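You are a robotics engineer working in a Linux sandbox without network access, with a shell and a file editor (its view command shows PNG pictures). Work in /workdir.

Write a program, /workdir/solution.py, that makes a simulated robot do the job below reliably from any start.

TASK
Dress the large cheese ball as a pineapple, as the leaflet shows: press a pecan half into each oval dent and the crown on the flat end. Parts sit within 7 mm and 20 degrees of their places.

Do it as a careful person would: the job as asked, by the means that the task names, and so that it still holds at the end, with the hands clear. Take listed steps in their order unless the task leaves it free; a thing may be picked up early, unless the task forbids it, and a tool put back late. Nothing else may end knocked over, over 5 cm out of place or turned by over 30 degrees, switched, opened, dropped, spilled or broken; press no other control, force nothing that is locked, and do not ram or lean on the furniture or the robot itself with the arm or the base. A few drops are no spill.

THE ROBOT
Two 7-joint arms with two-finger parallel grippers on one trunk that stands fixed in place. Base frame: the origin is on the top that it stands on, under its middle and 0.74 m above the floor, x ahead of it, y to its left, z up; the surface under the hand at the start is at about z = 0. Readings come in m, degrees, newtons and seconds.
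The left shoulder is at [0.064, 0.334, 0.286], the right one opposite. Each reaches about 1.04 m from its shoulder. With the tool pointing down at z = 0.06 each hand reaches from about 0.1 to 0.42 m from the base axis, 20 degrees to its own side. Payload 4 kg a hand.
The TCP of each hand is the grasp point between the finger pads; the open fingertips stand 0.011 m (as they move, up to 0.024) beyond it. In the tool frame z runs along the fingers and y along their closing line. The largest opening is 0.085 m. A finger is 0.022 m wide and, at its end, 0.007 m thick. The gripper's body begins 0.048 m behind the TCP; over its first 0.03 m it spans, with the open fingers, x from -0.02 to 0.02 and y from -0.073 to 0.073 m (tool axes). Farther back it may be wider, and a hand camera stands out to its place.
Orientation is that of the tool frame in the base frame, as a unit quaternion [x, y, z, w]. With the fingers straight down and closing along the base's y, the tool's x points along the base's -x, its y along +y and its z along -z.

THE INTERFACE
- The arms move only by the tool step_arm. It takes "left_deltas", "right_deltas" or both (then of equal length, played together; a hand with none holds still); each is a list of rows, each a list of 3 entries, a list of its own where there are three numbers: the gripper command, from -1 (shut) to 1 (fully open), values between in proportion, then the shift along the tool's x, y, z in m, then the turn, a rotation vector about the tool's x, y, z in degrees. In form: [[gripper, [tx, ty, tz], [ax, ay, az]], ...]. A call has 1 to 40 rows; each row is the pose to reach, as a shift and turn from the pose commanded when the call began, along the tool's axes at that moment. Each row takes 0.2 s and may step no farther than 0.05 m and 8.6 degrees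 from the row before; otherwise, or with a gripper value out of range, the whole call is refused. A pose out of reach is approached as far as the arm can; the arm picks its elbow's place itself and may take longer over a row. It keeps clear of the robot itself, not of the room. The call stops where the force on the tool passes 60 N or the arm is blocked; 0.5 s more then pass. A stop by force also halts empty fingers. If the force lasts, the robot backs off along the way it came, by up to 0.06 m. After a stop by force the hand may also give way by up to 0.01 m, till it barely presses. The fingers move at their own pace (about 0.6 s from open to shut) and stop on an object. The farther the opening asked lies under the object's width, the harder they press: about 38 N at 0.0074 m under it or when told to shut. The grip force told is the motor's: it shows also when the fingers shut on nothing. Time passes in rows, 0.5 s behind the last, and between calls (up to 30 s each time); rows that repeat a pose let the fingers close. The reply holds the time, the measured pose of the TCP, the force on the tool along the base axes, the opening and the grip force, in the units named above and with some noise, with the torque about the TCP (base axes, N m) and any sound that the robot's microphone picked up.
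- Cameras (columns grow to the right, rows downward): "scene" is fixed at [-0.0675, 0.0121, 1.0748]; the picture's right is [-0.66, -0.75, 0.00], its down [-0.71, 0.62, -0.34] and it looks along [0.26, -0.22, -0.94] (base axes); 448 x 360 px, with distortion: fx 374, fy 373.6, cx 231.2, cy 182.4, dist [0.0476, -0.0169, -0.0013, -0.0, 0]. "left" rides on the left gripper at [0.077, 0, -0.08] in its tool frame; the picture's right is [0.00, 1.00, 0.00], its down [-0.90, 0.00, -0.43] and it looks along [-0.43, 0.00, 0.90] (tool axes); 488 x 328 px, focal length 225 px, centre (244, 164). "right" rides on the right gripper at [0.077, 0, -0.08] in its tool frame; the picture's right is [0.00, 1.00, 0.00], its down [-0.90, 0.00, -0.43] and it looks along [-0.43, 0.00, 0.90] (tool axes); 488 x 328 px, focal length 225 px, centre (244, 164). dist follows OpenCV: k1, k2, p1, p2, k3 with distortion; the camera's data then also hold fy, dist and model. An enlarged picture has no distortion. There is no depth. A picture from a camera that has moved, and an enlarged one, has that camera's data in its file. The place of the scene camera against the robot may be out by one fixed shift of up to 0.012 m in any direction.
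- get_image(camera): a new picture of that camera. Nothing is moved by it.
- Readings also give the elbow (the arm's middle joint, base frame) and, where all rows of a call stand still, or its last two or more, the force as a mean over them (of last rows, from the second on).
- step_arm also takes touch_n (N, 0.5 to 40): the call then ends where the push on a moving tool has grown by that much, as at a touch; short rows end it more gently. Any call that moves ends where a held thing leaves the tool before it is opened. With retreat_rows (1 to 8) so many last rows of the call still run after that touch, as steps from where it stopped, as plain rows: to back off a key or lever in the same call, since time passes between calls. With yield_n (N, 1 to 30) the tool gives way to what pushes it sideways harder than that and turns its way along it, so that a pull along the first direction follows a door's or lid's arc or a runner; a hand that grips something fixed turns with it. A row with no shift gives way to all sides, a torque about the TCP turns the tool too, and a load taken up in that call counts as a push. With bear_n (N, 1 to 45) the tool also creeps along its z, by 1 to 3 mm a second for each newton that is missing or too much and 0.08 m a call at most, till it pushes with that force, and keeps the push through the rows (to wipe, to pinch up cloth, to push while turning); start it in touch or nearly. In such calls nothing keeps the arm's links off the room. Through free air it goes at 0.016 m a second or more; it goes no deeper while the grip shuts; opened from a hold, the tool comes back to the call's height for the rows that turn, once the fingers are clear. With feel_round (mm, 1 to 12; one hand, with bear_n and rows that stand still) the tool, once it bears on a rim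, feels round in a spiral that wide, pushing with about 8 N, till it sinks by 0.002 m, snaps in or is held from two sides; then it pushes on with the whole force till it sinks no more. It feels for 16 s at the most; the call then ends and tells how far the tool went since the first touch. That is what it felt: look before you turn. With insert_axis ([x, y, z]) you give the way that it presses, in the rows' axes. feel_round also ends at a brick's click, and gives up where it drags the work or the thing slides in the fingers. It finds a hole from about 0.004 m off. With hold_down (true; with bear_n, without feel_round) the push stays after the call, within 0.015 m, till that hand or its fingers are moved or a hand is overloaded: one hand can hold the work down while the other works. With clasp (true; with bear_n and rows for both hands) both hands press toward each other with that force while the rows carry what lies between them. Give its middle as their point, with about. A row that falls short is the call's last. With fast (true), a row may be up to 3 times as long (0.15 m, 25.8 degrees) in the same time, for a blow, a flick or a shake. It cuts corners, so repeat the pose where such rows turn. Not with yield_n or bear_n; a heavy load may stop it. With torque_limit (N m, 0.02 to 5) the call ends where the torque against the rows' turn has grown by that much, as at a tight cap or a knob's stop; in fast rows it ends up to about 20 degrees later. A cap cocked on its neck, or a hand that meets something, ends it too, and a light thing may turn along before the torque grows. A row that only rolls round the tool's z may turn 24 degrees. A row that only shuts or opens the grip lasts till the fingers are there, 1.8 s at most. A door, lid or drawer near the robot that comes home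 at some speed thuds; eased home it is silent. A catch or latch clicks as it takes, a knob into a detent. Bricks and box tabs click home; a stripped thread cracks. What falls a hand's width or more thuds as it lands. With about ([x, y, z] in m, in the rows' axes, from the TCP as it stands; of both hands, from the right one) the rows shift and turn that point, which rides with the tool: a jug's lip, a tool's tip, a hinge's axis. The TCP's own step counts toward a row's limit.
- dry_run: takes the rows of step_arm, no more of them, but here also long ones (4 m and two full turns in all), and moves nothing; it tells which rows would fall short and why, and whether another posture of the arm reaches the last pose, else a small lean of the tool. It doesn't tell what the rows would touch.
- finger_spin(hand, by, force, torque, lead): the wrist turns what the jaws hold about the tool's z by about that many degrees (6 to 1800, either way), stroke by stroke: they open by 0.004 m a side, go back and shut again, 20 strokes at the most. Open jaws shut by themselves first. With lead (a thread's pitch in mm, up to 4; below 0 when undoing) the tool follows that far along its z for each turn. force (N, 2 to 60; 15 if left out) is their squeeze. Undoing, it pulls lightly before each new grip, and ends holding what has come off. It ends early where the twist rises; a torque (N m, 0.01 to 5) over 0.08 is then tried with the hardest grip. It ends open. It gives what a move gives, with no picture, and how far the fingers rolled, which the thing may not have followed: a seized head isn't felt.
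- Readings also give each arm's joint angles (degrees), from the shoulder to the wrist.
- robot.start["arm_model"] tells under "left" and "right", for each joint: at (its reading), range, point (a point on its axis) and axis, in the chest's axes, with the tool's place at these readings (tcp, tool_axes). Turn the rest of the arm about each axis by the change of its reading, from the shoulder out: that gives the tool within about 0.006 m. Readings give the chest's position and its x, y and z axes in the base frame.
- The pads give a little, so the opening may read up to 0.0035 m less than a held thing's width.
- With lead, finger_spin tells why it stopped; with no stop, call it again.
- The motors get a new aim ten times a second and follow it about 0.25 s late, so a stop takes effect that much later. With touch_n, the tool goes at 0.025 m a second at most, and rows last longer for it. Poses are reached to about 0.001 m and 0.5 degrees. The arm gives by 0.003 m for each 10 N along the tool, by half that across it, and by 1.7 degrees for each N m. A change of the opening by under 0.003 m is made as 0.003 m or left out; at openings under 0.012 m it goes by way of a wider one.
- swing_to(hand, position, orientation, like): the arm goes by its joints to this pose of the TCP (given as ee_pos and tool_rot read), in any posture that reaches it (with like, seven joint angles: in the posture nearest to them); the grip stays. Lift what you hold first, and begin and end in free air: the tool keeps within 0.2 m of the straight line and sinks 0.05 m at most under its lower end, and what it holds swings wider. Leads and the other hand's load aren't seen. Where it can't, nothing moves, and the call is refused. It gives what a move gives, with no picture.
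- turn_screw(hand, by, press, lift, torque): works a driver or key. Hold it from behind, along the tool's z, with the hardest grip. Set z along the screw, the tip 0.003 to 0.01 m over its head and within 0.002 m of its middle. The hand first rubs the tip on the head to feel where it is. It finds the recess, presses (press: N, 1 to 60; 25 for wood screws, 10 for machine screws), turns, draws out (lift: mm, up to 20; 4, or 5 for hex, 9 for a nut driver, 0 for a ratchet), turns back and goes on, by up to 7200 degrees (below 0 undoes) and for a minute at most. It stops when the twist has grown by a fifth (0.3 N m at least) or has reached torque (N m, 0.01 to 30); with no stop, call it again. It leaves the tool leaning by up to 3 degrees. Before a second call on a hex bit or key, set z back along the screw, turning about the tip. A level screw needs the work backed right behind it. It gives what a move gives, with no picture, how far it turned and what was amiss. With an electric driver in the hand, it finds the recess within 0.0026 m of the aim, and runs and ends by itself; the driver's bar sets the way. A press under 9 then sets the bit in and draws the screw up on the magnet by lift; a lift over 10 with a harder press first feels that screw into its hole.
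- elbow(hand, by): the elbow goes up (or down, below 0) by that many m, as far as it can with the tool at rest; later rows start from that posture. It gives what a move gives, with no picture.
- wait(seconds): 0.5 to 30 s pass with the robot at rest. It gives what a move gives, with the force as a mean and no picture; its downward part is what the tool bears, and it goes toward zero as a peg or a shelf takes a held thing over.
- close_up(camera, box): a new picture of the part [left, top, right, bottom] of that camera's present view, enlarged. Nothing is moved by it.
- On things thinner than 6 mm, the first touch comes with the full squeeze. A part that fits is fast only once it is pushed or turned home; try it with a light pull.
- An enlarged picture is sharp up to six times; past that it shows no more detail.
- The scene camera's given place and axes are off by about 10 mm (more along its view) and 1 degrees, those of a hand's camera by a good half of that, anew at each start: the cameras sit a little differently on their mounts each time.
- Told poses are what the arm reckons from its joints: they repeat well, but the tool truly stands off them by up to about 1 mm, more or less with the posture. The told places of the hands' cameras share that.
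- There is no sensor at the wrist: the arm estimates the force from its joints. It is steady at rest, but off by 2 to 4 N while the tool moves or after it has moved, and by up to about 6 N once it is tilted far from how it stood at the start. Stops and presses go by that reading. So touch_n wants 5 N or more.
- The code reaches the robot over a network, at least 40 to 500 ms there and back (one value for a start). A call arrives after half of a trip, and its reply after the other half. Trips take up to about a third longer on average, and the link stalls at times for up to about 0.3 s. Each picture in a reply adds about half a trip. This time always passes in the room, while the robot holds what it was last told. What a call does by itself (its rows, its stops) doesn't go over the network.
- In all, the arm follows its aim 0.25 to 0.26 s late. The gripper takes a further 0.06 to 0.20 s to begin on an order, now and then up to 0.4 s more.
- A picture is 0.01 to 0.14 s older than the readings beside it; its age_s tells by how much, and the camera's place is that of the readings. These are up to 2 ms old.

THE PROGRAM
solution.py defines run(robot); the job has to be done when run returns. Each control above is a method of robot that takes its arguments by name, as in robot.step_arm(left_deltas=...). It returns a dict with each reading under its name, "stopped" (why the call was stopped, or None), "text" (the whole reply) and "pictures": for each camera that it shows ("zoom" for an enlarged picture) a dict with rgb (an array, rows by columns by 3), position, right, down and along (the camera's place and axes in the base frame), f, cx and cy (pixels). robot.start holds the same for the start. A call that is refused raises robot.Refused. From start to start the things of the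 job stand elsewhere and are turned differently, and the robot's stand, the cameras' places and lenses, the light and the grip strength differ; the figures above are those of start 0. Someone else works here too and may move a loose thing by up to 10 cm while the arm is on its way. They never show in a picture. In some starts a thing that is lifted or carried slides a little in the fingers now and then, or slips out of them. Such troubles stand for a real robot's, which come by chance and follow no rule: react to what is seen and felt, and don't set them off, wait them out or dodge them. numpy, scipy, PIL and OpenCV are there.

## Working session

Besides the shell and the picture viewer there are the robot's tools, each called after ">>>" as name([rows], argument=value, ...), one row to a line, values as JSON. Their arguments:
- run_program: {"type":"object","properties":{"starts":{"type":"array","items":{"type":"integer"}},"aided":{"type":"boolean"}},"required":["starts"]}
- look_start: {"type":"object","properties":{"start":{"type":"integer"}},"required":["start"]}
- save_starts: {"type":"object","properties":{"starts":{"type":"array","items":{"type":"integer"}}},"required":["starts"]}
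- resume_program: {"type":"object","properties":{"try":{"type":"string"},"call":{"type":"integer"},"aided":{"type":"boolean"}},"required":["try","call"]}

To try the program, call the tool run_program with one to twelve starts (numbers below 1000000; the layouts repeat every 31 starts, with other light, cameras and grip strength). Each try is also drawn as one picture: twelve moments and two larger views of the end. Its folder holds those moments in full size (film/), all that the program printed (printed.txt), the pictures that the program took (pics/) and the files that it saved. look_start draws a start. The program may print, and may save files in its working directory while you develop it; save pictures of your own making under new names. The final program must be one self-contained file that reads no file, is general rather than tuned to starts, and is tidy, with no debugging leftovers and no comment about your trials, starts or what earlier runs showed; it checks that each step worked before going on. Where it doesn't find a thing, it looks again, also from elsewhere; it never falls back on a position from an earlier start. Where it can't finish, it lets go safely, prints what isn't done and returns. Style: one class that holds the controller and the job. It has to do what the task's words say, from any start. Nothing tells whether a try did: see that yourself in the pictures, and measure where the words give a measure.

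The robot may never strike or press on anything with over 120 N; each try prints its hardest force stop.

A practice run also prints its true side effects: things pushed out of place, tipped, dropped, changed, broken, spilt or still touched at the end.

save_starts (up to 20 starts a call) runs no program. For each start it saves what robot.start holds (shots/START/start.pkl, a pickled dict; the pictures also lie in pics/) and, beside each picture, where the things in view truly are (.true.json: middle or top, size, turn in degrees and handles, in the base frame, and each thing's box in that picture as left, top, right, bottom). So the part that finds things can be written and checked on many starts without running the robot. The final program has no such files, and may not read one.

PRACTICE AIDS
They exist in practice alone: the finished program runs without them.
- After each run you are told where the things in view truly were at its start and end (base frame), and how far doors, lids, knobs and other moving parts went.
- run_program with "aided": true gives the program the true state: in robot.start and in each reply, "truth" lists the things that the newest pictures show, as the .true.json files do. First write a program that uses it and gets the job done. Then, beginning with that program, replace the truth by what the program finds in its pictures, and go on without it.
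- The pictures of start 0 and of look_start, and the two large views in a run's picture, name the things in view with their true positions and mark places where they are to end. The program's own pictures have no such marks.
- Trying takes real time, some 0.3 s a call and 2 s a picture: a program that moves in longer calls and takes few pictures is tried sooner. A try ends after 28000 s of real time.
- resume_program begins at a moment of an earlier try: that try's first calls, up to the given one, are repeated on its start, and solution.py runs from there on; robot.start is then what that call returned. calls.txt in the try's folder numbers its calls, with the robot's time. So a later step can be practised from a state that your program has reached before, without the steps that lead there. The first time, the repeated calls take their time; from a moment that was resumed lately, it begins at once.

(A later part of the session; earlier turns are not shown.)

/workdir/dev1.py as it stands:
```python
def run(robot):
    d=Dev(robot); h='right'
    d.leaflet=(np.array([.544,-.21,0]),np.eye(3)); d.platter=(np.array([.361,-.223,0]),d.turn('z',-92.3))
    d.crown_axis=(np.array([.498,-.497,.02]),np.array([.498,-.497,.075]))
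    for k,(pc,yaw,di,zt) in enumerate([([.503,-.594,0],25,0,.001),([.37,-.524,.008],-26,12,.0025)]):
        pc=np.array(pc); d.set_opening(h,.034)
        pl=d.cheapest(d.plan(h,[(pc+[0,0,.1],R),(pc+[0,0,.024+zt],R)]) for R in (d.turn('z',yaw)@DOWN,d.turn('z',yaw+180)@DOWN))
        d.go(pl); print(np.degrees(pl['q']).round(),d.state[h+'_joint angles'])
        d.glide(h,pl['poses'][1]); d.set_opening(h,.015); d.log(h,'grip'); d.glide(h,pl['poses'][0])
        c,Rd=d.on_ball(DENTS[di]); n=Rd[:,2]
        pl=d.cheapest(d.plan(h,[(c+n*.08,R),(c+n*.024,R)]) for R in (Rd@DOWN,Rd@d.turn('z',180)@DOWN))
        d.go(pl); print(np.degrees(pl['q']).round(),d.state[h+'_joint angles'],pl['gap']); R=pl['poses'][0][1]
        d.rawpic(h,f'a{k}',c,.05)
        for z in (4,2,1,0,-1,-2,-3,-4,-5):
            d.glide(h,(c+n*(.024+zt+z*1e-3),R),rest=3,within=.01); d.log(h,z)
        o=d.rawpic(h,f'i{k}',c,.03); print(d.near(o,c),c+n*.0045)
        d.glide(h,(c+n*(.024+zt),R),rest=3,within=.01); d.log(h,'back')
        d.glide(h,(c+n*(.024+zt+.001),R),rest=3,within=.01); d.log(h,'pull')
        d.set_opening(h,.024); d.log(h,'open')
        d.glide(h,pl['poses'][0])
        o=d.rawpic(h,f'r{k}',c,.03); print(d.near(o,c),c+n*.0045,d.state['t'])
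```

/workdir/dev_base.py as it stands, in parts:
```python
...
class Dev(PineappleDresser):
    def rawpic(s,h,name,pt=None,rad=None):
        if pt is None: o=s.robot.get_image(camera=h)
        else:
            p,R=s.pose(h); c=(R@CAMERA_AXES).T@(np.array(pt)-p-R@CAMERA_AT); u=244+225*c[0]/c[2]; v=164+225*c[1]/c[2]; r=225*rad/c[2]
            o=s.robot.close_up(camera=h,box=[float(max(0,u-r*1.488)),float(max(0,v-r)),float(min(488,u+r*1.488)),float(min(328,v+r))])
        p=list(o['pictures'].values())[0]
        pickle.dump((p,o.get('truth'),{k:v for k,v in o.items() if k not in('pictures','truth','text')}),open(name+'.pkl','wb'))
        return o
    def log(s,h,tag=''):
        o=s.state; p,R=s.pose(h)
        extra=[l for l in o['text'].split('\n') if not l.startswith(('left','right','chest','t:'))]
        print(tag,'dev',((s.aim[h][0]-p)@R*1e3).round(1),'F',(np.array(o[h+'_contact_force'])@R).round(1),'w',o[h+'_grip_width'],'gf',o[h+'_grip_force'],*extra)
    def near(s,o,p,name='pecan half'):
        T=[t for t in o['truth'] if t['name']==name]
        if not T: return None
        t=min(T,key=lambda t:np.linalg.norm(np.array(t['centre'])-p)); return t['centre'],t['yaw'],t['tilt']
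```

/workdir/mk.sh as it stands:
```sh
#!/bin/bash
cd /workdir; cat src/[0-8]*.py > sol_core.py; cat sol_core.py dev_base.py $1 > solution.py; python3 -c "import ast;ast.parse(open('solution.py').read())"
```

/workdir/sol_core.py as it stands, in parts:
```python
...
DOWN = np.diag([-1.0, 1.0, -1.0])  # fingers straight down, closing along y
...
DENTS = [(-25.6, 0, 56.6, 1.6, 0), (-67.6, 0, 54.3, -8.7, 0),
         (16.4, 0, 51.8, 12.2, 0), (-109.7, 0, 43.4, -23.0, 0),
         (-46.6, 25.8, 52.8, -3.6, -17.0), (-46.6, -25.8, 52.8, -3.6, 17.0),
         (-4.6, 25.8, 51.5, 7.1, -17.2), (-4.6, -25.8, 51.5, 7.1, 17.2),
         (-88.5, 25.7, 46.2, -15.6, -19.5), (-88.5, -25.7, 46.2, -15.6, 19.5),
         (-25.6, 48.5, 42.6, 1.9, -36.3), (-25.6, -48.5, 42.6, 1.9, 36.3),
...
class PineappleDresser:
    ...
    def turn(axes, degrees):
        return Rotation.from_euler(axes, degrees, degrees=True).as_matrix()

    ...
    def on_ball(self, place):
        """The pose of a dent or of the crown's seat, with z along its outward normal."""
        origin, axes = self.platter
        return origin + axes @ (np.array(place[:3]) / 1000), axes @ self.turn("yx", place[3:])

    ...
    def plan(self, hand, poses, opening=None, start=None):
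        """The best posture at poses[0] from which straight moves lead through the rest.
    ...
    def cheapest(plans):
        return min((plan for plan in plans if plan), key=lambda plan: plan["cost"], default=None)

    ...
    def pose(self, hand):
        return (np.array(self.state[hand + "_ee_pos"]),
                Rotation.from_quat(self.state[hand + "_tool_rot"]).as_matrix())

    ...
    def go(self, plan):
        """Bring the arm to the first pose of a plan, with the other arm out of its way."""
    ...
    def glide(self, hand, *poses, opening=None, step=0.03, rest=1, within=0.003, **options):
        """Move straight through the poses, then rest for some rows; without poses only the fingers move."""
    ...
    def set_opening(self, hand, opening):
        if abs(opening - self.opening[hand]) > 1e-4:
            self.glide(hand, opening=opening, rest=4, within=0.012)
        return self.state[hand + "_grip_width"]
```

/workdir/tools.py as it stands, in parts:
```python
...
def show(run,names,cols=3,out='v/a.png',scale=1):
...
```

```bash
cd /workdir; python3 - <<'EOF'
s=open('dev1.py').read()
s=s.replace("d.glide(h,(c+n*(.024+zt+z*1e-3),R),rest=3,within=.01); d.log(h,z)","""try: d.glide(h,(c+n*(.024+zt+z*1e-3),R),rest=3,within=.01)
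            except Setback: d.log(h,z); print(d.state[h+'_torque'],(d.pose(h)[0]-c)@R); break
            d.log(h,z)""")
s=s.replace("""        d.glide(h,(c+n*(.024+zt),R),rest=3,within=.01); d.log(h,'back')
        d.glide(h,(c+n*(.024+zt+.001),R),rest=3,within=.01); d.log(h,'pull')
""","")
s=s.replace("([.37,-.524,.008],-26,12,.0025)]","([.37,-.524,.008],-26,12,.003),([.337,-.458,.008],23,1,.004),([.504,-.276,0],-28,2,.002)]")
open('dev1.py','w').write(s)
EOF
./mk.sh dev1.py
```

```text
(no output)
```

>>> run_program(starts=[0], aided=true)

```text
start 0: the program ran to its end; ended at 129 s after 84 calls; force stops 0; side effects: none; picture: runs/008_start0/film.png
truly, at the start (base frame, m): large cheese ball middle [0.361, -0.223, 0.029], turned -92.0 degrees; pecan half middle [0.399, -0.002, 0.005], turned -148.0 degrees; pecan half middle [0.337, -0.458, 0.013], turned 23.0 degrees; pecan half middle [0.371, 0.065, 0.009], turned -85.0 degrees; pecan half middle [0.166, -0.213, 0.005], turned -157.0 degrees; pecan half middle [0.448, 0.013, 0.005], turned 107.0 degrees; pecan half middle [0.503, -0.594, 0.005], turned -155.0 degrees; pecan half middle [0.415, 0.065, 0.005], turned 32.0 degrees; pecan half middle [0.504, -0.276, 0.005], turned -28.0 degrees; pecan half middle [0.359, 0.248, 0.005], turned 56.0 degrees; pecan half middle [0.5, -0.023, 0.005], turned 40.0 degrees; pecan half middle [0.188, -0.01, 0.005], turned 31.0 degrees; pecan half middle [0.37, -0.524, 0.013], turned -26.0 degrees; pineapple crown middle [0.498, -0.497, 0.05], turned 180.0 degrees; pecan board middle [0.344, -0.548, 0.004], turned -99.0 degrees; leaflet middle [0.636, -0.21, 0.133], turned -90.0 degrees
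truly, at the end (base frame, m): large cheese ball middle [0.361, -0.222, 0.029], turned -92.0 degrees; pecan half middle [0.399, -0.002, 0.005], turned -148.0 degrees; pecan half middle [0.363, -0.154, 0.059], turned 88.0 degrees; pecan half middle [0.371, 0.065, 0.009], turned -85.0 degrees; pecan half middle [0.166, -0.213, 0.005], turned -157.0 degrees; pecan half middle [0.448, 0.013, 0.005], turned 107.0 degrees; pecan half middle [0.364, -0.196, 0.061], turned -92.0 degrees; pecan half middle [0.415, 0.065, 0.005], turned 32.0 degrees; pecan half middle [0.36, -0.24, 0.056], turned -92.0 degrees; pecan half middle [0.359, 0.248, 0.005], turned 56.0 degrees; pecan half middle [0.5, -0.023, 0.005], turned 40.0 degrees; pecan half middle [0.188, -0.536, 0.005], turned -35.0 degrees; pecan half middle [0.188, -0.01, 0.005], turned 31.0 degrees; pecan half middle [0.444, -0.146, 0.015], turned 101.0 degrees; pineapple crown middle [0.498, -0.497, 0.05], turned 180.0 degrees; leaflet middle [0.636, -0.21, 0.133], turned -90.0 degrees
69 gf 7.9
1 dev [0.  0.7 0.2] F [-1.5  1.   1.7] w 0.0169 gf 8.7
0 dev [ 0.  -0.5  0.2] F [-1.   0.6  1.5] w 0.0169 gf 8.0
-1 dev [0.1 0.1 0.8] F [-1.   1.3  0.2] w 0.0169 gf 8.7
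-2 dev [0.1 0.  1.6] F [-2.4  1.9 -1.8] w 0.0169 gf 8.1
-3 dev [ 0.2 -0.   2.6] F [-1.2  2.2 -3.9] w 0.0169 gf 8.6
-4 dev [0.1 0.  3.3] F [-1.9  2.5 -5.8] w 0.0169 gf 8.3
-5 dev [0.1 0.  4.2] F [-2.   2.5 -6.1] w 0.0169 gf 8.7
([0.415, -0.156, 0.043], 94.0, 39) [ 0.4151 -0.157   0.0431]
open dev [0.  0.1 4. ] F [-0.5  1.5  0.9] w 0.0241 gf 0.1
([0.443, -0.146, 0.015], 101.0, 154) [ 0.4151 -0.157   0.0431] 66.8
[  -2.   20.   30.  130.  -18.   34. -112.] [0.5, 20.6, 32.4, 129.5, -19.4, 34.6, -110.6]
grip dev [-0.4 -0.7  0.3] F [-0.   0.5 -1.1] w 0.0169 gf 5.1
[  37.   24.    0.  113.    9.   49. -136.] [38.9, 24.1, 2.2, 113.2, 7.9, 48.6, -134.6] 0.046974193385995
4 dev [ 0.1 -0.3  0.1] F [-0.9  2.4  0.7] w 0.0169 gf 5.3
2 dev [-0.4  0.4 -0. ] F [-0.1 -0.1 -1.3] w 0.0169 gf 5.4
1 dev [-0.2  0.5  0.1] F [1.2 0.6 0.1] w 0.0169 gf 5.0
0 dev [0.1 0.5 0. ] F [ 0.  -0.5  0.5] w 0.0169 gf 5.1
-1 dev [0.1 0.4 1. ] F [-1.6 -1.2 -0.9] w 0.0169 gf 5.5
-2 dev [0.2 0.2 1.6] F [-1.2 -1.3 -2.6] w 0.0169 gf 5.5
-3 dev [0.4 0.3 2.1] F [-0.8 -1.2 -4.3] w 0.0169 gf 5.5
-4 dev [0.3 0.5 1.7] F [-1.2 -1.2 -3.3] w 0.0169 gf 5.4
-5 dev [0.4 0.3 2.1] F [-1.2 -1.2 -3.6] w 0.0169 gf 5.9
([0.364, -0.153, 0.059], 88.0, 8) [ 0.3637 -0.1548  0.0587]
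open dev [-0.1 -0.1  2.1] F [0.2 0.1 1.1] w 0.0238 gf 0.1
([0.363, -0.154, 0.059], 88.0, 8) [ 0.3637 -0.1548  0.0587] 97.5
[ -4.  35. -16. 103.  13.  44. -46.] [-3.3, 34.6, -15.1, 102.7, 12.5, 44.4, -46.1]
grip dev [-0.  -0.2  0.2] F [-1.5  0.7 -0.4] w 0.0169 gf 6.3
[ -6.  17.  -9. 129. -17.  35. -81.] [-4.8, 16.4, -7.5, 128.6, -17.3, 35.4, -80.3] 0.04636577869353323
4 dev [-0.3  0.  -0.3] F [-1.  -0.4 -0.9] w 0.0169 gf 6.7
2 dev [-0.5  0.  -0.2] F [-1.8  1.   0.2] w 0.0169 gf 6.1
1 dev [ 0.1 -0.2  0.3] F [ 0.2  1.2 -0.2] w 0.0169 gf 6.8
0 dev [-0.1 -0.3  0.3] F [ 0.2  1.4 -0.2] w 0.0169 gf 6.1
-1 dev [-0.1 -0.2  0.2] F [-1.4 -0.1 -0.3] w 0.0169 gf 6.4
-2 dev [-0.1 -0.1  1.2] F [ 0.2  1.4 -3.3] w 0.0169 gf 6.6
-3 dev [-0.2 -0.   2.1] F [-0.4  2.1 -6. ] w 0.0169 gf 6.9
-4 dev [-0.4 -0.2  2.4] F [ 0.1  1.6 -7. ] w 0.0169 gf 6.8
-5 dev [-0.3 -0.3  3. ] F [ 0.3  1.5 -7.1] w 0.0169 gf 7.6
([0.36, -0.24, 0.055], -92.0, 13) [ 0.3603 -0.2403  0.0562]
open dev [-0.3 -0.2  3. ] F [-2.1  0.9 -0.3] w 0.0245 gf 0.2
([0.36, -0.24, 0.056], -92.0, 13) [ 0.3603 -0.2403  0.0562] 129.0
```

```bash
cd /workdir; head -20 runs/008_start0/printed.txt; python3 -c "
from tools import *
show(8,['i0','i1','i2','i3','r0','r1','r2','r3'],4)
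"
```

```text
[ -12.   43.   32.   90.  -26.   55. -103.] [-11.5, 42.9, 32.5, 90.1, -26.6, 54.7, -102.6]
grip dev [ 0.3  0.1 -0.5] F [-0.4  2.2 -1.1] w 0.0169 gf 6.7
[  22.   17.    0.  123.   -2.   39. -112.] [23.2, 16.9, 1.7, 123.5, -3.1, 38.7, -111.3] 0.04719535697790293
4 dev [-0.2 -0.1  0. ] F [-1.4  0.1  1.3] w 0.0169 gf 6.8
2 dev [-0.2  0.  -0.1] F [-0.7  0.7  0.3] w 0.0169 gf 6.8
1 dev [-0.3 -0.1  0. ] F [-0.   1.6  0.8] w 0.0169 gf 6.2
0 dev [-0.2 -0.1  0. ] F [0.7 1.9 0.6] w 0.0169 gf 6.1
-1 dev [-0.1  0.1  0.3] F [ 0.2  1.4 -0.8] w 0.0169 gf 5.9
-2 dev [0.  0.4 1.3] F [-1.3 -0.7 -2.3] w 0.0169 gf 6.7
-3 dev [-0.2  0.6  2.1] F [-1.6  0.4 -6.8] w 0.0169 gf 6.9
-4 dev [0.4 0.6 3.1] F [ 0.7 -0.3 -8.9] w 0.0169 gf 6.0
-5 dev [0.3 0.8 4.1] F [  0.3   2.3 -11.5] w 0.0169 gf 6.2
([0.363, -0.198, 0.061], -92.0, 2) [ 0.362  -0.1975  0.0611]
open dev [0.2 0.4 4.5] F [-0.5  0.5  0.4] w 0.0245 gf 0.0
([0.362, -0.198, 0.061], -92.0, 2) [ 0.362  -0.1975  0.0611] 31.1
[  -6.   27.   36.  119.  -24.   41. -149.] [-4.7, 27.9, 37.5, 118.9, -25.5, 41.5, -147.5]
grip dev [-0.9  0.2  0.4] F [1.6 0.3 0.9] w 0.0169 gf 8.0
[  26.   60.   13.   60.  -13.  101. -103.] [26.5, 60.3, 13.1, 60.1, -13.4, 100.7, -102.3] 0.025216831229391765
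4 dev [-0.6 -0.4  0.2] F [-0.6  0.2  2.6] w 0.0169 gf 8.7
2 dev [-0.2 -0.1 -0.2] F [-1.   0.4  1. ] w 0.0169 gf 7.9
```

View /workdir/v/a.png

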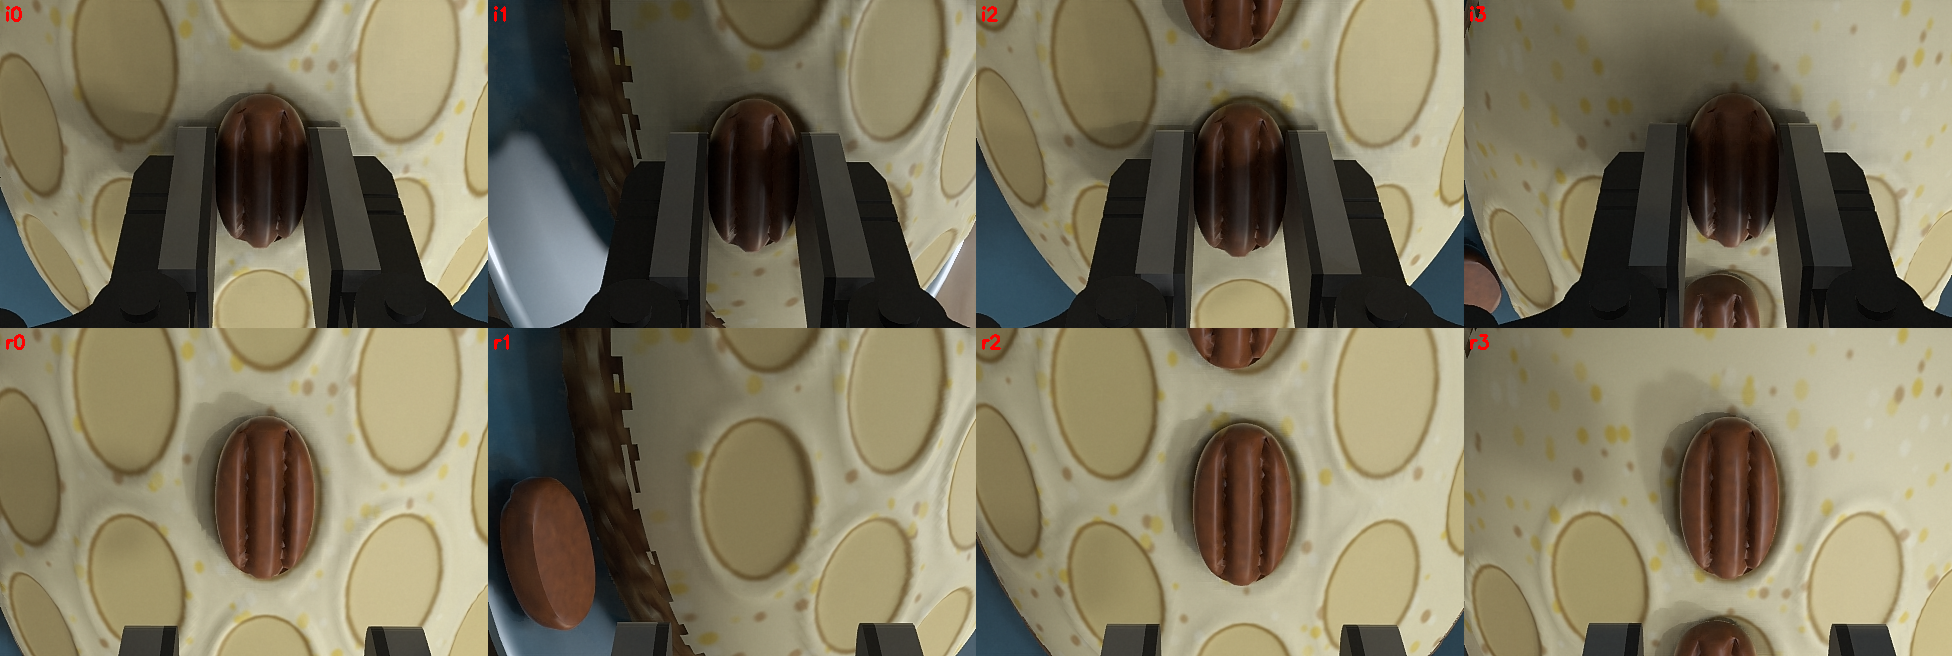

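```bash
cd /workdir; cat > dev1.py <<'EOF'
def run(robot):
    d=Dev(robot); h='right'
    d.leaflet=(np.array([.544,-.21,0]),np.eye(3)); d.platter=(np.array([.361,-.223,0]),d.turn('z',-92.3))
    d.crown_axis=(np.array([.498,-.497,.02]),np.array([.498,-.497,.075]))
    for k,(pc,yaw,di,zt) in enumerate([([.503,-.594,0],25,0,.002),([.37,-.524,.008],-26,12,.002),([.337,-.458,.008],23,5,.003)]):
        pc=np.array(pc); d.set_opening(h,.034)
        pl=d.cheapest(d.plan(h,[(pc+[0,0,.1],R),(pc+[0,0,.024+zt],R)]) for R in (d.turn('z',yaw)@DOWN,d.turn('z',yaw+180)@DOWN))
        d.go(pl)
        d.glide(h,pl['poses'][1]); d.set_opening(h,.009); d.log(h,'grip'); d.glide(h,pl['poses'][0])
        c,Rd=d.on_ball(DENTS[di]); n=Rd[:,2]
        pl=d.cheapest(d.plan(h,[(c+n*.08,R),(c+n*.024,R)]) for R in (Rd@DOWN,Rd@d.turn('z',180)@DOWN))
        d.go(pl); R=pl['poses'][0][1]
        d.glide(h,(c+n*(.024+zt+.004),R))
        def to(z):
            try: d.glide(h,(c+n*(.024+zt+z*1e-3),R),rest=3,within=.02)
            except Setback: pass
        for z in (-1,-2,-3,-4,-5,-6,-8,-10):
            to(z); d.log(h,z)
            to(1.5); d.log(h,'   pull')
            if (d.aim[h][0]-d.pose(h)[0])@n>.0009: break
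        o=d.rawpic(h,f'i{k}',c,.03); print(d.near(o,c),c+n*.0045,d.near(o,c,'large cheese ball'))
        to(0)
        d.set_opening(h,.024); d.log(h,'open')
        d.glide(h,pl['poses'][0])
        o=d.rawpic(h,f'r{k}',c,.03); print(d.near(o,c),c+n*.0045,d.state['t'])
EOF
./mk.sh dev1.py
```

```text
(no output)
```

>>> run_program(starts=[0], aided=true)

```text
start 0: the program ran to its end; ended at 137 s after 89 calls; force stops 6, the hardest at 96 N; side effects: none; picture: runs/009_start0/film.png
truly, at the start (base frame, m): large cheese ball middle [0.361, -0.223, 0.029], turned -92.0 degrees; pecan half middle [0.399, -0.002, 0.005], turned -148.0 degrees; pecan half middle [0.337, -0.458, 0.013], turned 23.0 degrees; pecan half middle [0.371, 0.065, 0.009], turned -85.0 degrees; pecan half middle [0.166, -0.213, 0.005], turned -157.0 degrees; pecan half middle [0.448, 0.013, 0.005], turned 107.0 degrees; pecan half middle [0.503, -0.594, 0.005], turned -155.0 degrees; pecan half middle [0.415, 0.065, 0.005], turned 32.0 degrees; pecan half middle [0.504, -0.276, 0.005], turned -28.0 degrees; pecan half middle [0.359, 0.248, 0.005], turned 56.0 degrees; pecan half middle [0.5, -0.023, 0.005], turned 40.0 degrees; pecan half middle [0.188, -0.01, 0.005], turned 31.0 degrees; pecan half middle [0.37, -0.524, 0.013], turned -26.0 degrees; pineapple crown middle [0.498, -0.497, 0.05], turned 180.0 degrees; pecan board middle [0.344, -0.548, 0.004], turned -99.0 degrees; leaflet middle [0.636, -0.21, 0.133], turned -90.0 degrees
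truly, at the end (base frame, m): large cheese ball middle [0.359, -0.222, 0.029], turned -91.0 degrees; pecan half middle [0.399, -0.002, 0.005], turned -148.0 degrees; pecan half middle [0.336, -0.174, 0.058], turned -93.0 degrees; pecan half middle [0.371, 0.065, 0.009], turned -85.0 degrees; pecan half middle [0.166, -0.213, 0.005], turned -157.0 degrees; pecan half middle [0.448, 0.013, 0.005], turned 107.0 degrees; pecan half middle [0.358, -0.198, 0.061], turned -96.0 degrees; pecan half middle [0.415, 0.065, 0.005], turned 32.0 degrees; pecan half middle [0.504, -0.276, 0.005], turned -28.0 degrees; pecan half middle [0.359, 0.248, 0.005], turned 56.0 degrees; pecan half middle [0.5, -0.023, 0.005], turned 40.0 degrees; pecan half middle [0.188, -0.01, 0.005], turned 31.0 degrees; pecan half middle [0.441, -0.145, 0.015], turned 101.0 degrees; pineapple crown middle [0.498, -0.497, 0.05], turned 180.0 degrees; leaflet middle [0.636, -0.21, 0.133], turned -90.0 degrees; pecan board middle [0.287, 0.124, 0.004], turned -92.0 degrees
est at 60 N
([0.443, -0.146, 0.015], 102.0, 151) [ 0.4151 -0.157   0.0431] 91.2
grip dev [-0.2 -0.5  0.6] F [0.1 0.1 0.2] w 0.0148 gf 22.5 stops so far: 3, the hardest at 60 N
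-1 dev [0.3 1.  1.5] F [ 1.  -2.8 -6.6] w 0.0148 gf 23.5 stops so far: 3, the hardest at 60 N
   pull dev [-0.3  0.1 -0.1] F [-1.1 -3.2 -1.1] w 0.0148 gf 23.1 stops so far: 3, the hardest at 60 N
-2 dev [-0.1  0.1  2.3] F [-0.2 -1.7 -6.6] w 0.0148 gf 22.9 stops so far: 3, the hardest at 60 N
   pull dev [-0.  -0.2 -0.3] F [-0.2 -1.4 -0.5] w 0.0148 gf 23.1 stops so far: 3, the hardest at 60 N
-3 dev [-0.5  0.2  3.4] F [-0.6 -1.6 -8.6] w 0.0148 gf 23.4 stops so far: 3, the hardest at 60 N
   pull dev [-0.4  0.2 -0.1] F [-0.1 -0.4  0.7] w 0.0148 gf 23.5 stops so far: 3, the hardest at 60 N
-4 dev [-0.5 -0.1  4.1] F [ -1.5  -1.  -12. ] w 0.0148 gf 23.3 stops so far: 3, the hardest at 60 N
   pull dev [ 0.1 -0.  -0.4] F [ 0.2 -1.   1.8] w 0.0148 gf 22.8 stops so far: 3, the hardest at 60 N
-5 dev [-0.1  0.2  4.5] F [ -1.9  -0.2 -13. ] w 0.0148 gf 23.3 stops so far: 3, the hardest at 60 N
   pull dev [-0.  -0.3 -0.1] F [-1.1 -1.3  2.2] w 0.0148 gf 23.5 stops so far: 3, the hardest at 60 N
-6 dev [-0.6  0.5  5. ] F [-0.5 -1.4 -4.9] w 0.0148 gf 24.0 stops so far: 3, the hardest at 60 N
   pull dev [ 0.2  0.4 -0.1] F [ 1.7 -2.4  0.1] w 0.0148 gf 22.6 stops so far: 3, the hardest at 60 N
-8 dev [0. 0. 0.] F [-1.2 -2.   0.4] w 0.0148 gf 23.3 stops so far: 4, the hardest at 96 N stopped in row 4 (right hand): the force on the tool passed its limit at 96 N (the readings are from after the stop); the commanded pose is now the measured one
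   pull dev [0. 0. 0.] F [ 1.4 -2.  -0.9] w 0.0148 gf 22.7 stops so far: 5, the hardest at 96 N stopped in row 2 (right hand): the force on the tool passed its limit at 60 N (the readings are from after the stop); the commanded pose is now the measured one
-10 dev [0. 0. 0.] F [-1.  -1.1 -1.8] w 0.0148 gf 22.9 stops so far: 6, the hardest at 96 N stopped in row 1 (right hand): the force on the tool passed its limit at 60 N (the readings are from after the stop); the commanded pose is now the measured one
   pull dev [-0.2  0.1 -0.4] F [ 0.8 -2.  -0.7] w 0.0148 gf 23.2 stops so far: 6, the hardest at 96 N
([0.335, -0.174, 0.061], -94.0, 17) [ 0.3358 -0.1751  0.0571] ([0.359, -0.222, 0.029], -91.0, 0)
open dev [-0.4  0.1  0.4] F [ 0.8 -1.5 -0.6] w 0.0241 gf 0.1 stops so far: 6, the hardest at 96 N
([0.336, -0.174, 0.058], -93.0, 16) [ 0.3358 -0.1751  0.0571] 136.6
```

```bash
cd /workdir; sed -e 's/stops so far.*at [0-9]* N$//; s/stops so far: .*stopped/stopped/; s/(the readings.*//' runs/009_start0/printed.txt | head -42;  python3 -c "
from tools import *
show(9,['i0','i1','i2','r0','r1','r2'],3)
"
```

```text
grip dev [0.2 0.4 0. ] F [-0.2  2.1 -1.4] w 0.0155 gf 23.9
-1 dev [-0.2 -0.2  0.9] F [-0.5 -0.4 -2.4] w 0.0155 gf 23.7
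   pull dev [-0.2  0.   0.2] F [ 0.3  0.5 -0.3] w 0.0155 gf 23.1
-2 dev [-0.2 -0.4  1.3] F [-0.2  0.7 -3.6] w 0.0155 gf 24.0
   pull dev [-0.1 -0.2 -0.3] F [ 0.3 -0.7 -0.5] w 0.0155 gf 23.6
-3 dev [-0.2 -0.1  1.7] F [-1.5  0.5 -3.8] w 0.0155 gf 23.0
   pull dev [-0.1  0.   0.2] F [ 0.1 -0.9  0.6] w 0.0155 gf 23.0
-4 dev [-0.4 -0.2  2.4] F [-1.7  2.9 -7.5] w 0.0155 gf 23.0
   pull dev [-0.1  0.1 -0.3] F [-1.5  0.6  1.8] w 0.0155 gf 23.6
-5 dev [0. 0. 0.] F [-2.8  1.4 -1. ] w 0.0151 gf 23.0 stopped in row 4 (right hand): the force on the tool passed its limit at 60 N 
   pull dev [-0.1  0.3 -0.1] F [-1.   0.  -1.5] w 0.0151 gf 22.8 
-6 dev [0.3 1.  4.3] F [ -0.    0.5 -12.6] w 0.0151 gf 23.1 
   pull dev [-0.3  0.3 -0.2] F [-1.3  1.4 -0.4] w 0.0151 gf 22.9 
-8 dev [0. 0. 0.] F [-0.1 -0.7 -0.2] w 0.0151 gf 22.4 stopped in row 3 (right hand): the force on the tool passed its limit at 60 N 
   pull dev [ 0.1  0.5 -0.1] F [0.1 0.7 1.3] w 0.0151 gf 22.8 
-10 dev [0. 0. 0.] F [-0.1 -1.2 -4.8] w 0.0151 gf 22.6 stopped in row 3 (right hand): the force on the tool passed its limit at 60 N 
   pull dev [-0.6 -1.4 -0.6] F [-0.4  1.3  1. ] w 0.0151 gf 23.0 
([0.361, -0.199, 0.064], -93.0, 2) [ 0.362  -0.1975  0.0611] ([0.361, -0.223, 0.029], -92.0, 0)
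open dev [-0.5 -1.1 -0.1] F [-0.6  0.6  0.1] w 0.0245 gf 0.1 
([0.361, -0.199, 0.061], -92.0, 2) [ 0.362  -0.1975  0.0611] 41.9
grip dev [-0.4  0.4 -0.1] F [1.5 0.8 0.6] w 0.0144 gf 21.2 
-1 dev [-0.1 -0.1  0.3] F [-1.5  1.9  0.2] w 0.0144 gf 21.3 
   pull dev [-0.1  0.1 -0.5] F [-0.5 -0.  -1. ] w 0.0144 gf 20.8 
-2 dev [-0.1  0.3  1.3] F [-0.  -0.8 -3.2] w 0.0144 gf 20.5 
   pull dev [ 0.2 -0.3 -0.2] F [-1.4  0.1 -0.4] w 0.0144 gf 21.3 
-3 dev [-0.3 -0.5  2.3] F [-1.9  1.6 -4.6] w 0.0144 gf 21.4 
   pull dev [-0.3 -0.  -0.2] F [-0.5  0.4 -0. ] w 0.0144 gf 20.7 
-4 dev [-0.5  0.4  3.3] F [ 0.4 -0.2 -5.7] w 0.0144 gf 21.3 
   pull dev [ 0.2 -0.5 -0.2] F [-1.   0.  -0.1] w 0.0144 gf 21.1 
-5 dev [ 0.3 -0.   4.3] F [-1.1  2.  -6.4] w 0.0144 gf 20.4 
   pull dev [ 0.2  0.4 -0.2] F [-1.6 -0.1  1.4] w 0.0144 gf 20.9 
-6 dev [-0.3 -0.3  4.6] F [-1. -0. -8.] w 0.0144 gf 20.7 
   pull dev [-0.4 -0.3 -0.2] F [-1.6  0.4  1.1] w 0.0144 gf 21.3 
-8 dev [-0.5 -0.2  6.5] F [  0.6   2.5 -10. ] w 0.0144 gf 20.4 
   pull dev [ 0.   0.3 -0.1] F [-1.   0.8  1.8] w 0.0144 gf 21.7 
-10 dev [-0.5 -0.5  8.2] F [  0.4   0.6 -11.1] w 0.0144 gf 20.3 
   pull dev [-0.2  0.3 -0.4] F [-2.1  0.5  2. ] w 0.0144 gf 21.1 
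([0.417, -0.156, 0.045], 94.0, 39) [ 0.4151 -0.157   0.0431] ([0.361, -0.223, 0.029], -92.0, 0)
open dev [ 0.1 -0.2 -0.4] F [-0.6  0.6  1.4] w 0.0238 gf 0.0 
([0.443, -0.146, 0.015], 102.0, 151) [ 0.4151 -0.157   0.0431] 91.2
grip dev [-0.2 -0.5  0.6] F [0.1 0.1 0.2] w 0.0148 gf 22.5 
-1 dev [0.3 1.  1.5] F [ 1.  -2.8 -6.6] w 0.0148 gf 23.5 
```

View /workdir/v/a.png

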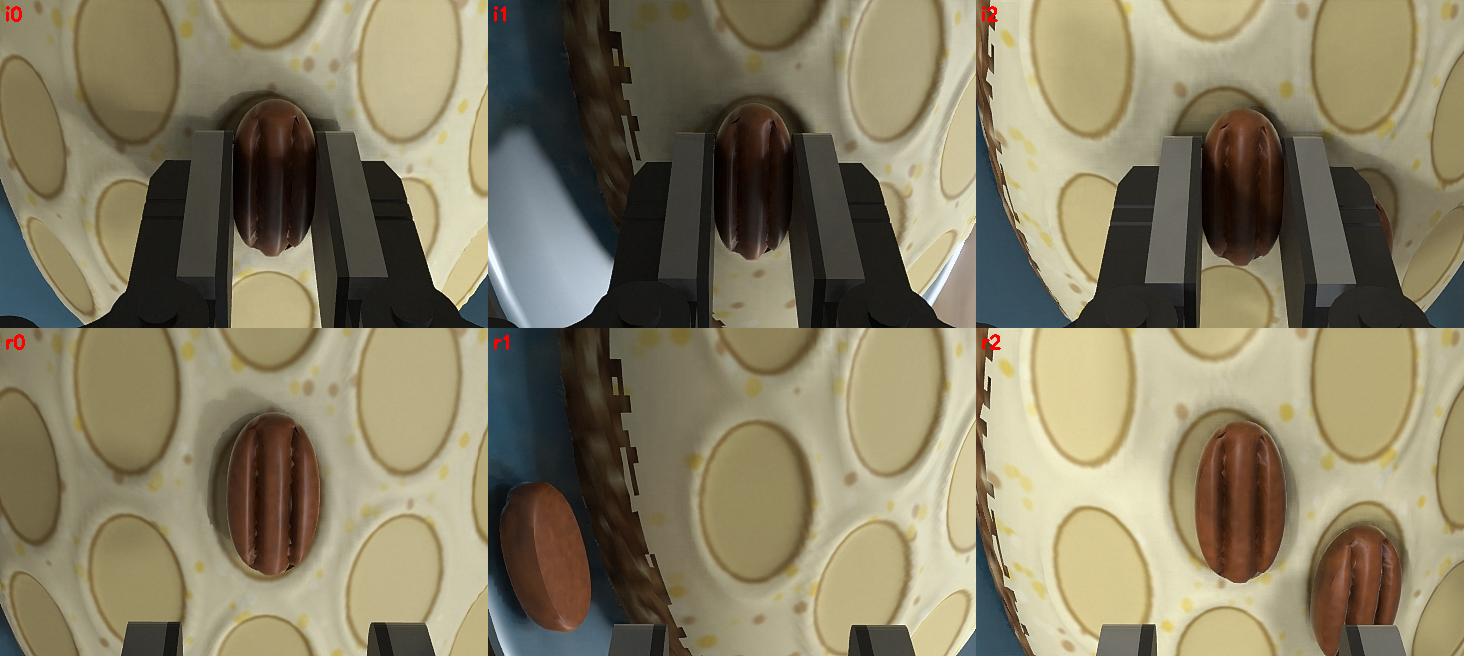

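```bash
cd /workdir; sed -i "s/if not l.startswith(('left','right','chest','t:'))\]/if not l.startswith(('left','right','chest','t:','stops so'))]; extra=[l[:90] for l in extra]/" dev_base.py; cat > dev1.py <<'EOF'
def run(robot):
    d=Dev(robot); h='right'
    d.leaflet=(np.array([.544,-.21,0]),np.eye(3)); d.platter=(np.array([.361,-.223,0]),d.turn('z',-92.3))
    d.crown_axis=(np.array([.498,-.497,.02]),np.array([.498,-.497,.075]))
    for k,(h,pc,yaw,di,zt,rel,F) in enumerate([('right',[.503,-.594,0],-155,10,.003,0,12),('right',[.37,-.524,.008],-26,12,.003,180,18),('left',[.359,.248,0],56,11,.003,0,8),('left',[.5,-.023,0],40,13,.003,0,25)]):
        pc=np.array(pc); d.set_opening(h,.034)
        c,Rd=d.on_ball(DENTS[di]); n=Rd[:,2]
        opts=[]
        for f in (0,180):
            R=d.turn('z',yaw+f)@DOWN; R2=Rd@d.turn('z',f+rel)@DOWN
            a=d.plan(h,[(pc+[0,0,.1],R),(pc+[0,0,.024+zt],R)]); b=d.plan(h,[(c+n*.08,R2),(c+n*.024,R2)],.018)
            if a and b: opts.append(dict(a,cost=a['cost']+b['cost'],R2=R2))
        pl=d.cheapest(opts)
        if not pl: print('no plan',k); continue
        R=pl['R2']
        d.go(pl)
        d.glide(h,pl['poses'][1]); d.set_opening(h,.009); d.log(h,'grip'); d.glide(h,pl['poses'][0])
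        pl=d.plan(h,[(c+n*.08,R),(c+n*.024,R)])
        d.go(pl)
        d.glide(h,(c+n*(.024+zt+.004),R),rest=3); d.log(h,'above')
        try: d.glide(h,(c+n*(.024+zt-.02),R),step=.002,rest=0,within=.03,touch_n=F)
        except Setback: pass
        d.log(h,'press'); print('  depth',((d.pose(h)[0]-c)@n-.024-zt)*1e3)
        d.state=robot.wait(seconds=.5); d.log(h,'wait')
        o=d.rawpic(h,f'i{k}',c,.03); print(d.near(o,c),c+n*.0045,d.near(o,c,'large cheese ball'))
        d.aim[h]=d.pose(h)
        d.set_opening(h,.022); d.log(h,'open')
        d.glide(h,pl['poses'][0],within=.02)
        o=d.rawpic(h,f'r{k}',c,.03); print(d.near(o,c),c+n*.0045,d.state['t'])
EOF
./mk.sh dev1.py
```

```text
(no output)
```

>>> run_program(starts=[0], aided=true)

```text
start 0: the program ran to its end; ended at 112 s after 62 calls; force stops 1, the hardest at 60 N; side effects: none; picture: runs/010_start0/film.png
truly, at the start (base frame, m): large cheese ball middle [0.361, -0.223, 0.029], turned -92.0 degrees; pecan half middle [0.399, -0.002, 0.005], turned -148.0 degrees; pecan half middle [0.337, -0.458, 0.013], turned 23.0 degrees; pecan half middle [0.371, 0.065, 0.009], turned -85.0 degrees; pecan half middle [0.166, -0.213, 0.005], turned -157.0 degrees; pecan half middle [0.448, 0.013, 0.005], turned 107.0 degrees; pecan half middle [0.503, -0.594, 0.005], turned -155.0 degrees; pecan half middle [0.415, 0.065, 0.005], turned 32.0 degrees; pecan half middle [0.504, -0.276, 0.005], turned -28.0 degrees; pecan half middle [0.359, 0.248, 0.005], turned 56.0 degrees; pecan half middle [0.5, -0.023, 0.005], turned 40.0 degrees; pecan half middle [0.188, -0.01, 0.005], turned 31.0 degrees; pecan half middle [0.37, -0.524, 0.013], turned -26.0 degrees; pineapple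 crown middle [0.498, -0.497, 0.05], turned 180.0 degrees; pecan board middle [0.344, -0.548, 0.004], turned -99.0 degrees; leaflet middle [0.636, -0.21, 0.133], turned -90.0 degrees
truly, at the end (base frame, m): large cheese ball middle [0.363, -0.224, 0.029], turned -92.0 degrees; pecan half middle [0.399, -0.002, 0.005], turned -148.0 degrees; pecan half middle [0.337, -0.458, 0.013], turned 23.0 degrees; pecan half middle [0.371, 0.065, 0.009], turned -85.0 degrees; pecan half middle [0.166, -0.213, 0.005], turned -157.0 degrees; pecan half middle [0.448, 0.013, 0.005], turned 107.0 degrees; pecan half middle [0.444, -0.202, 0.013], turned -89.0 degrees; pecan half middle [0.415, 0.065, 0.005], turned 32.0 degrees; pecan half middle [0.504, -0.276, 0.005], turned -28.0 degrees; pecan half middle [0.276, -0.197, 0.015], turned -87.0 degrees; pecan half middle [0.127, -0.407, 0.005], turned -128.0 degrees; pecan half middle [0.29, -0.15, 0.013], turned -117.0 degrees; pecan half middle [0.188, -0.536, 0.005], turned -35.0 degrees; pecan half middle [0.488, -0.132, 0.005], turned 129.0 degrees; pineapple crown middle [0.498, -0.497, 0.05], turned 180.0 degrees; pecan board middle [0.287, 0.124, 0.004], turned -92.0 degrees
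grip dev [ 0.1  0.2 -0.1] F [-0.   3.4 -0.3] w 0.0151 gf 23.2
above dev [ 0.3 -0.4 -0.1] F [-1.1 -0.6 -0.9] w 0.0151 gf 23.1
press dev [0. 0. 0.] F [-1.  -0.3 -1.2] w 0.0151 gf 23.5 stopped in row 8 (right hand): the force on the tool changed by as much as was asked; the 
  depth -0.8679419151668465
wait dev [ 0.   0.1 -0. ] F [-1.9  0.1 -0.3] w 0.0151 gf 24.0
([0.413, -0.201, 0.046], -93.0, 35) [ 0.4131 -0.1996  0.0462] ([0.361, -0.223, 0.029], -92.0, 0)
open dev [0. 0. 0.] F [-2.   0.3  0. ] w 0.0223 gf 0.1
([0.446, -0.2, 0.015], -77.0, 157) [ 0.4131 -0.1996  0.0462] 27.8
grip dev [-0.8  0.2  0.1] F [-0.9  0.4  1.3] w 0.0148 gf 20.1
above dev [-0.4 -0.   0. ] F [-0.5  0.6  0. ] w 0.0148 gf 19.7
press dev [0. 0. 0.] F [-1.5  0.5 -0.8] w 0.0148 gf 20.5 stopped in row 11 (right hand): the force on the tool changed by as much as was asked; the
  depth -2.9819391117891545
wait dev [-0.   0.1  0.1] F [-0.9  0.4  0.2] w 0.0148 gf 19.8
([0.415, -0.157, 0.043], 94.0, 39) [ 0.4151 -0.157   0.0431] ([0.361, -0.223, 0.029], -92.0, 0)
open dev [ 0.   0.6 -0.1] F [-0.1 -0.9  1.2] w 0.022 gf 0.0
([0.452, -0.145, 0.019], 103.0, 167) [ 0.4151 -0.157   0.0431] 52.5
grip dev [ 0.5 -1.3  0.2] F [-0.6  2.6  0.8] w 0.0151 gf 23.3
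above dev [ 0.5  0.4 -0.1] F [ 2.2  0.6 -0.1] w 0.0151 gf 23.1
press dev [0. 0. 0.] F [ 1.4  0.7 -1.2] w 0.0151 gf 22.8 stopped in row 6 (left hand): the force on the tool changed by as much as was asked; the c
  depth -0.15052931908826703
wait dev [-0.1  0.  -0. ] F [ 0.9  0.7 -0.6] w 0.0151 gf 22.8
([0.311, -0.196, 0.046], -91.0, 35) [ 0.3109 -0.1955  0.0462] ([0.361, -0.223, 0.029], -92.0, 0)
open dev [-0.4 -0.1 -0.2] F [2.6 0.7 0.2] w 0.0223 gf 0.1
([0.274, -0.197, 0.016], -75.0, 145) [ 0.3109 -0.1955  0.0462] 83.7
grip dev [ 0.4 -0.8  0.2] F [-2.2  0.1  0.9] w 0.0148 gf 21.5
above dev [-0.2  0.3  0.1] F [ 1.6 -1.2 -1.1] w 0.0148 gf 20.6
press dev [0. 0. 0.] F [3.1 1.  0.7] w 0.0148 gf 20.9 stopped in row 10 (left hand): the force on the tool passed its limit at 60 N (the reading
  depth -3.772271854463179
wait dev [ 0.8 -0.2  0.7] F [ 2.5  1.  -0.7] w 0.0148 gf 21.3
([0.313, -0.155, 0.043], -98.0, 38) [ 0.3124 -0.1528  0.0431] ([0.363, -0.224, 0.029], -92.0, 0)
open dev [-0.   0.1 -0.1] F [ 2.5  1.  -0.7] w 0.022 gf 0.0
([0.29, -0.15, 0.013], -117.0, 172) [ 0.3124 -0.1528  0.0431] 111.7
```

```bash
cd /workdir; cat > dev1.py <<'EOF'
def run(robot):
    d=Dev(robot); h='right'
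    d.leaflet=(np.array([.544,-.21,0]),np.eye(3)); d.platter=(np.array([.361,-.223,0]),d.turn('z',-92.3))
    d.crown_axis=(np.array([.498,-.497,.02]),np.array([.498,-.497,.075]))
    for k,(h,pc,yaw,di,zt) in enumerate([('right',[.503,-.594,0],-155,0,.003)]):
        pc=np.array(pc); d.set_opening(h,.034)
        c,Rd=d.on_ball(DENTS[di]); n=Rd[:,2]
        pl=d.cheapest(d.plan(h,[(pc+[0,0,.1],R),(pc+[0,0,.024+zt],R)]) for R in (d.turn('z',yaw)@DOWN,d.turn('z',yaw+180)@DOWN))
        d.go(pl)
        d.glide(h,pl['poses'][1]); d.set_opening(h,.015); d.glide(h,pl['poses'][0])
        pl=d.cheapest(d.plan(h,[(c+n*.08,R),(c+n*.024,R)]) for R in (Rd@DOWN,Rd@d.turn('z',180)@DOWN))
        d.go(pl); R=pl['poses'][0][1]
        d.glide(h,(c+n*(.024+zt),R),rest=2); d.set_opening(h,.026)
        for F in (0,5,10,16,24,34):
            if F:
                d.glide(h,(c+n*.04,R)); d.set_opening(h,0.); d.glide(h,(c+n*.0335,R),rest=2)
                try: d.glide(h,rest=14,within=.03,bear_n=F)
                except Setback: pass
                d.log(h,f'press {F}'); print('  tip height',((d.pose(h)[0]-c)@n-.024)*1e3, d.state['text'].split('\n')[-1][:200])
                o=d.rawpic(h,f'i{F}',c,.03); print('  ',d.near(o,c))
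                d.aim[h]=d.pose(h)
                d.glide(h,(c+n*.04,R),within=.03); d.aim[h]=d.pose(h); d.set_opening(h,.026)
            d.glide(h,(c+n*(.024+zt),R),rest=2,within=.03)
            d.set_opening(h,.015); d.log(h,'  regrip')
            d.glide(h,(c+n*(.024+zt+.003),R),rest=3,within=.03); d.log(h,'  pull')
            o=d.rawpic(h,f'r{F}',c,.03); print('  ',d.near(o,c))
            d.glide(h,(c+n*(.024+zt),R),rest=2,within=.03); d.set_opening(h,.026)
EOF
./mk.sh dev1.py
```

```text
(no output)
```

>>> run_program(starts=[0], aided=true)

```text
start 0: the program crashed; ended at 109 s after 75 calls; force stops 1, the hardest at 60 N; side effects: none; picture: runs/011_start0/film.png
truly, at the start (base frame, m): large cheese ball middle [0.361, -0.223, 0.029], turned -92.0 degrees; pecan half middle [0.399, -0.002, 0.005], turned -148.0 degrees; pecan half middle [0.337, -0.458, 0.013], turned 23.0 degrees; pecan half middle [0.371, 0.065, 0.009], turned -85.0 degrees; pecan half middle [0.166, -0.213, 0.005], turned -157.0 degrees; pecan half middle [0.448, 0.013, 0.005], turned 107.0 degrees; pecan half middle [0.503, -0.594, 0.005], turned -155.0 degrees; pecan half middle [0.415, 0.065, 0.005], turned 32.0 degrees; pecan half middle [0.504, -0.276, 0.005], turned -28.0 degrees; pecan half middle [0.359, 0.248, 0.005], turned 56.0 degrees; pecan half middle [0.5, -0.023, 0.005], turned 40.0 degrees; pecan half middle [0.188, -0.01, 0.005], turned 31.0 degrees; pecan half middle [0.37, -0.524, 0.013], turned -26.0 degrees; pineapple crown middle [0.498, -0.497, 0.05], turned 180.0 degrees; pecan board middle [0.344, -0.548, 0.004], turned -99.0 degrees; leaflet middle [0.636, -0.21, 0.133], turned -90.0 degrees
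truly, at the end (base frame, m): large cheese ball middle [0.361, -0.223, 0.029], turned -92.0 degrees; pecan half middle [0.399, -0.002, 0.005], turned -148.0 degrees; pecan half middle [0.337, -0.458, 0.013], turned 23.0 degrees; pecan half middle [0.371, 0.065, 0.009], turned -85.0 degrees; pecan half middle [0.166, -0.213, 0.005], turned -157.0 degrees; pecan half middle [0.448, 0.013, 0.005], turned 107.0 degrees; pecan half middle [0.361, -0.198, 0.061], turned -92.0 degrees; pecan half middle [0.415, 0.065, 0.005], turned 32.0 degrees; pecan half middle [0.504, -0.276, 0.005], turned -28.0 degrees; pecan half middle [0.359, 0.248, 0.005], turned 56.0 degrees; pecan half middle [0.5, -0.023, 0.005], turned 40.0 degrees; pecan half middle [0.188, -0.01, 0.005], turned 31.0 degrees; pineapple crown middle [0.459, -0.427, 0.024], turned -157.0 degrees; leaflet middle [0.636, -0.21, 0.133], turned -90.0 degrees; pecan board middle [0.287, 0.124, 0.004], turned -92.0 degrees; pecan board middle [0.344, -0.548, 0.004], turned -99.0 degrees
t 9.09737359826493 chest axes: [[1.0, 0.0, 0.0001], [0.0, 1.0, 0.0], [-0.0001, 0.0, 1.0]]
   ([0.362, -0.198, 0.061], -92.0, 2)
  regrip dev [-0.4  0.   1. ] F [-0.4  1.5  0.1] w 0.0169 gf 5.2
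  pull dev [0.1 0.5 0.3] F [0.2 0.8 2.3] w 0.0169 gf 5.6
   ([0.362, -0.198, 0.064], -92.0, 2)
press 10 dev [ 0.4  1.2 -0.4] F [-0.9  2.9 -8.5] w 0.0 gf 28.0
  tip height 9.101944936376748 chest axes: [[1.0, 0.0, 0.0001], [0.0, 1.0, -0.0001], [-0.0001, 0.0001, 1.0]]
   ([0.363, -0.197, 0.061], -92.0, 2)
  regrip dev [-0.4  0.5 -0.2] F [-0.5 -2.3 -1.2] w 0.0169 gf 6.2
  pull dev [-0.7  0.2 -0.6] F [-0.5  0.2  1.9] w 0.0169 gf 5.7
   ([0.362, -0.198, 0.064], -92.0, 2)
press 16 dev [ 0.3  0.8 -0.4] F [  1.2   3.2 -17.7] w 0.0 gf 28.4
  tip height 9.10518306903322 chest axes: [[1.0, 0.0, 0.0002], [0.0, 1.0, -0.0001], [-0.0002, 0.0001, 1.0]]
   ([0.362, -0.198, 0.061], -92.0, 2)
  regrip dev [-0.5 -0.2 -1. ] F [ 1.   0.9 -0.5] w 0.0169 gf 5.6
  pull dev [-0.3 -0.2 -0.7] F [ 1.4  0.8 -0.3] w 0.0169 gf 5.4
   ([0.362, -0.198, 0.064], -92.0, 2)
press 24 dev [ 0.8  0.2 -0.7] F [ -1.1   4.5 -23.8] w 0.0 gf 28.1
  tip height 8.789232874819557 chest axes: [[1.0, 0.0, 0.0003], [0.0, 1.0, -0.0002], [-0.0003, 0.0002, 1.0]]
   ([0.362, -0.198, 0.061], -92.0, 2)
  regrip dev [-2.3 -0.6 -2. ] F [-0.1 -0.2 -1.1] w 0.0169 gf 5.5
  pull dev [-1.5 -0.4 -2.4] F [-1.1  1.2  0.3] w 0.0169 gf 5.9
   ([0.361, -0.197, 0.064], -92.0, 2)
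press 34 dev [-1.1  1.2 -0.8] F [  1.9   3.5 -32.4] w 0.0 gf 27.7
  tip height 8.743949607733107 chest axes: [[1.0, 0.0, 0.0004], [0.0, 1.0, -0.0002], [-0.0004, 0.0002, 1.0]]
   ([0.362, -0.198, 0.061], -92.0, 2)
Traceback (most recent call last):
  File "solution.py", line 512, in run
    d.glide(h,(c+n*(.024+zt),R),rest=2,within=.03)
    ~~~~~~~^^^^^^^^^^^^^^^^^^^^^^^^^^^^^^^^^^^^^^^
  File "solution.py", line 463, in glide
    self.check_arrival(hand, within)
    ~~~~~~~~~~~~~~~~~~^^^^^^^^^^^^^^
  File "solution.py", line 399, in check_arrival
    raise Setback(f"the {hand} hand did not arrive: {self.state['stopped'] or 'it fell short'}")
<run_path>.Setback: the right hand did not arrive: stopped in row 3 (right hand): the force on the tool passed its limit at 60 N (the readings are from after the stop); the commanded pose is now the measured one
```

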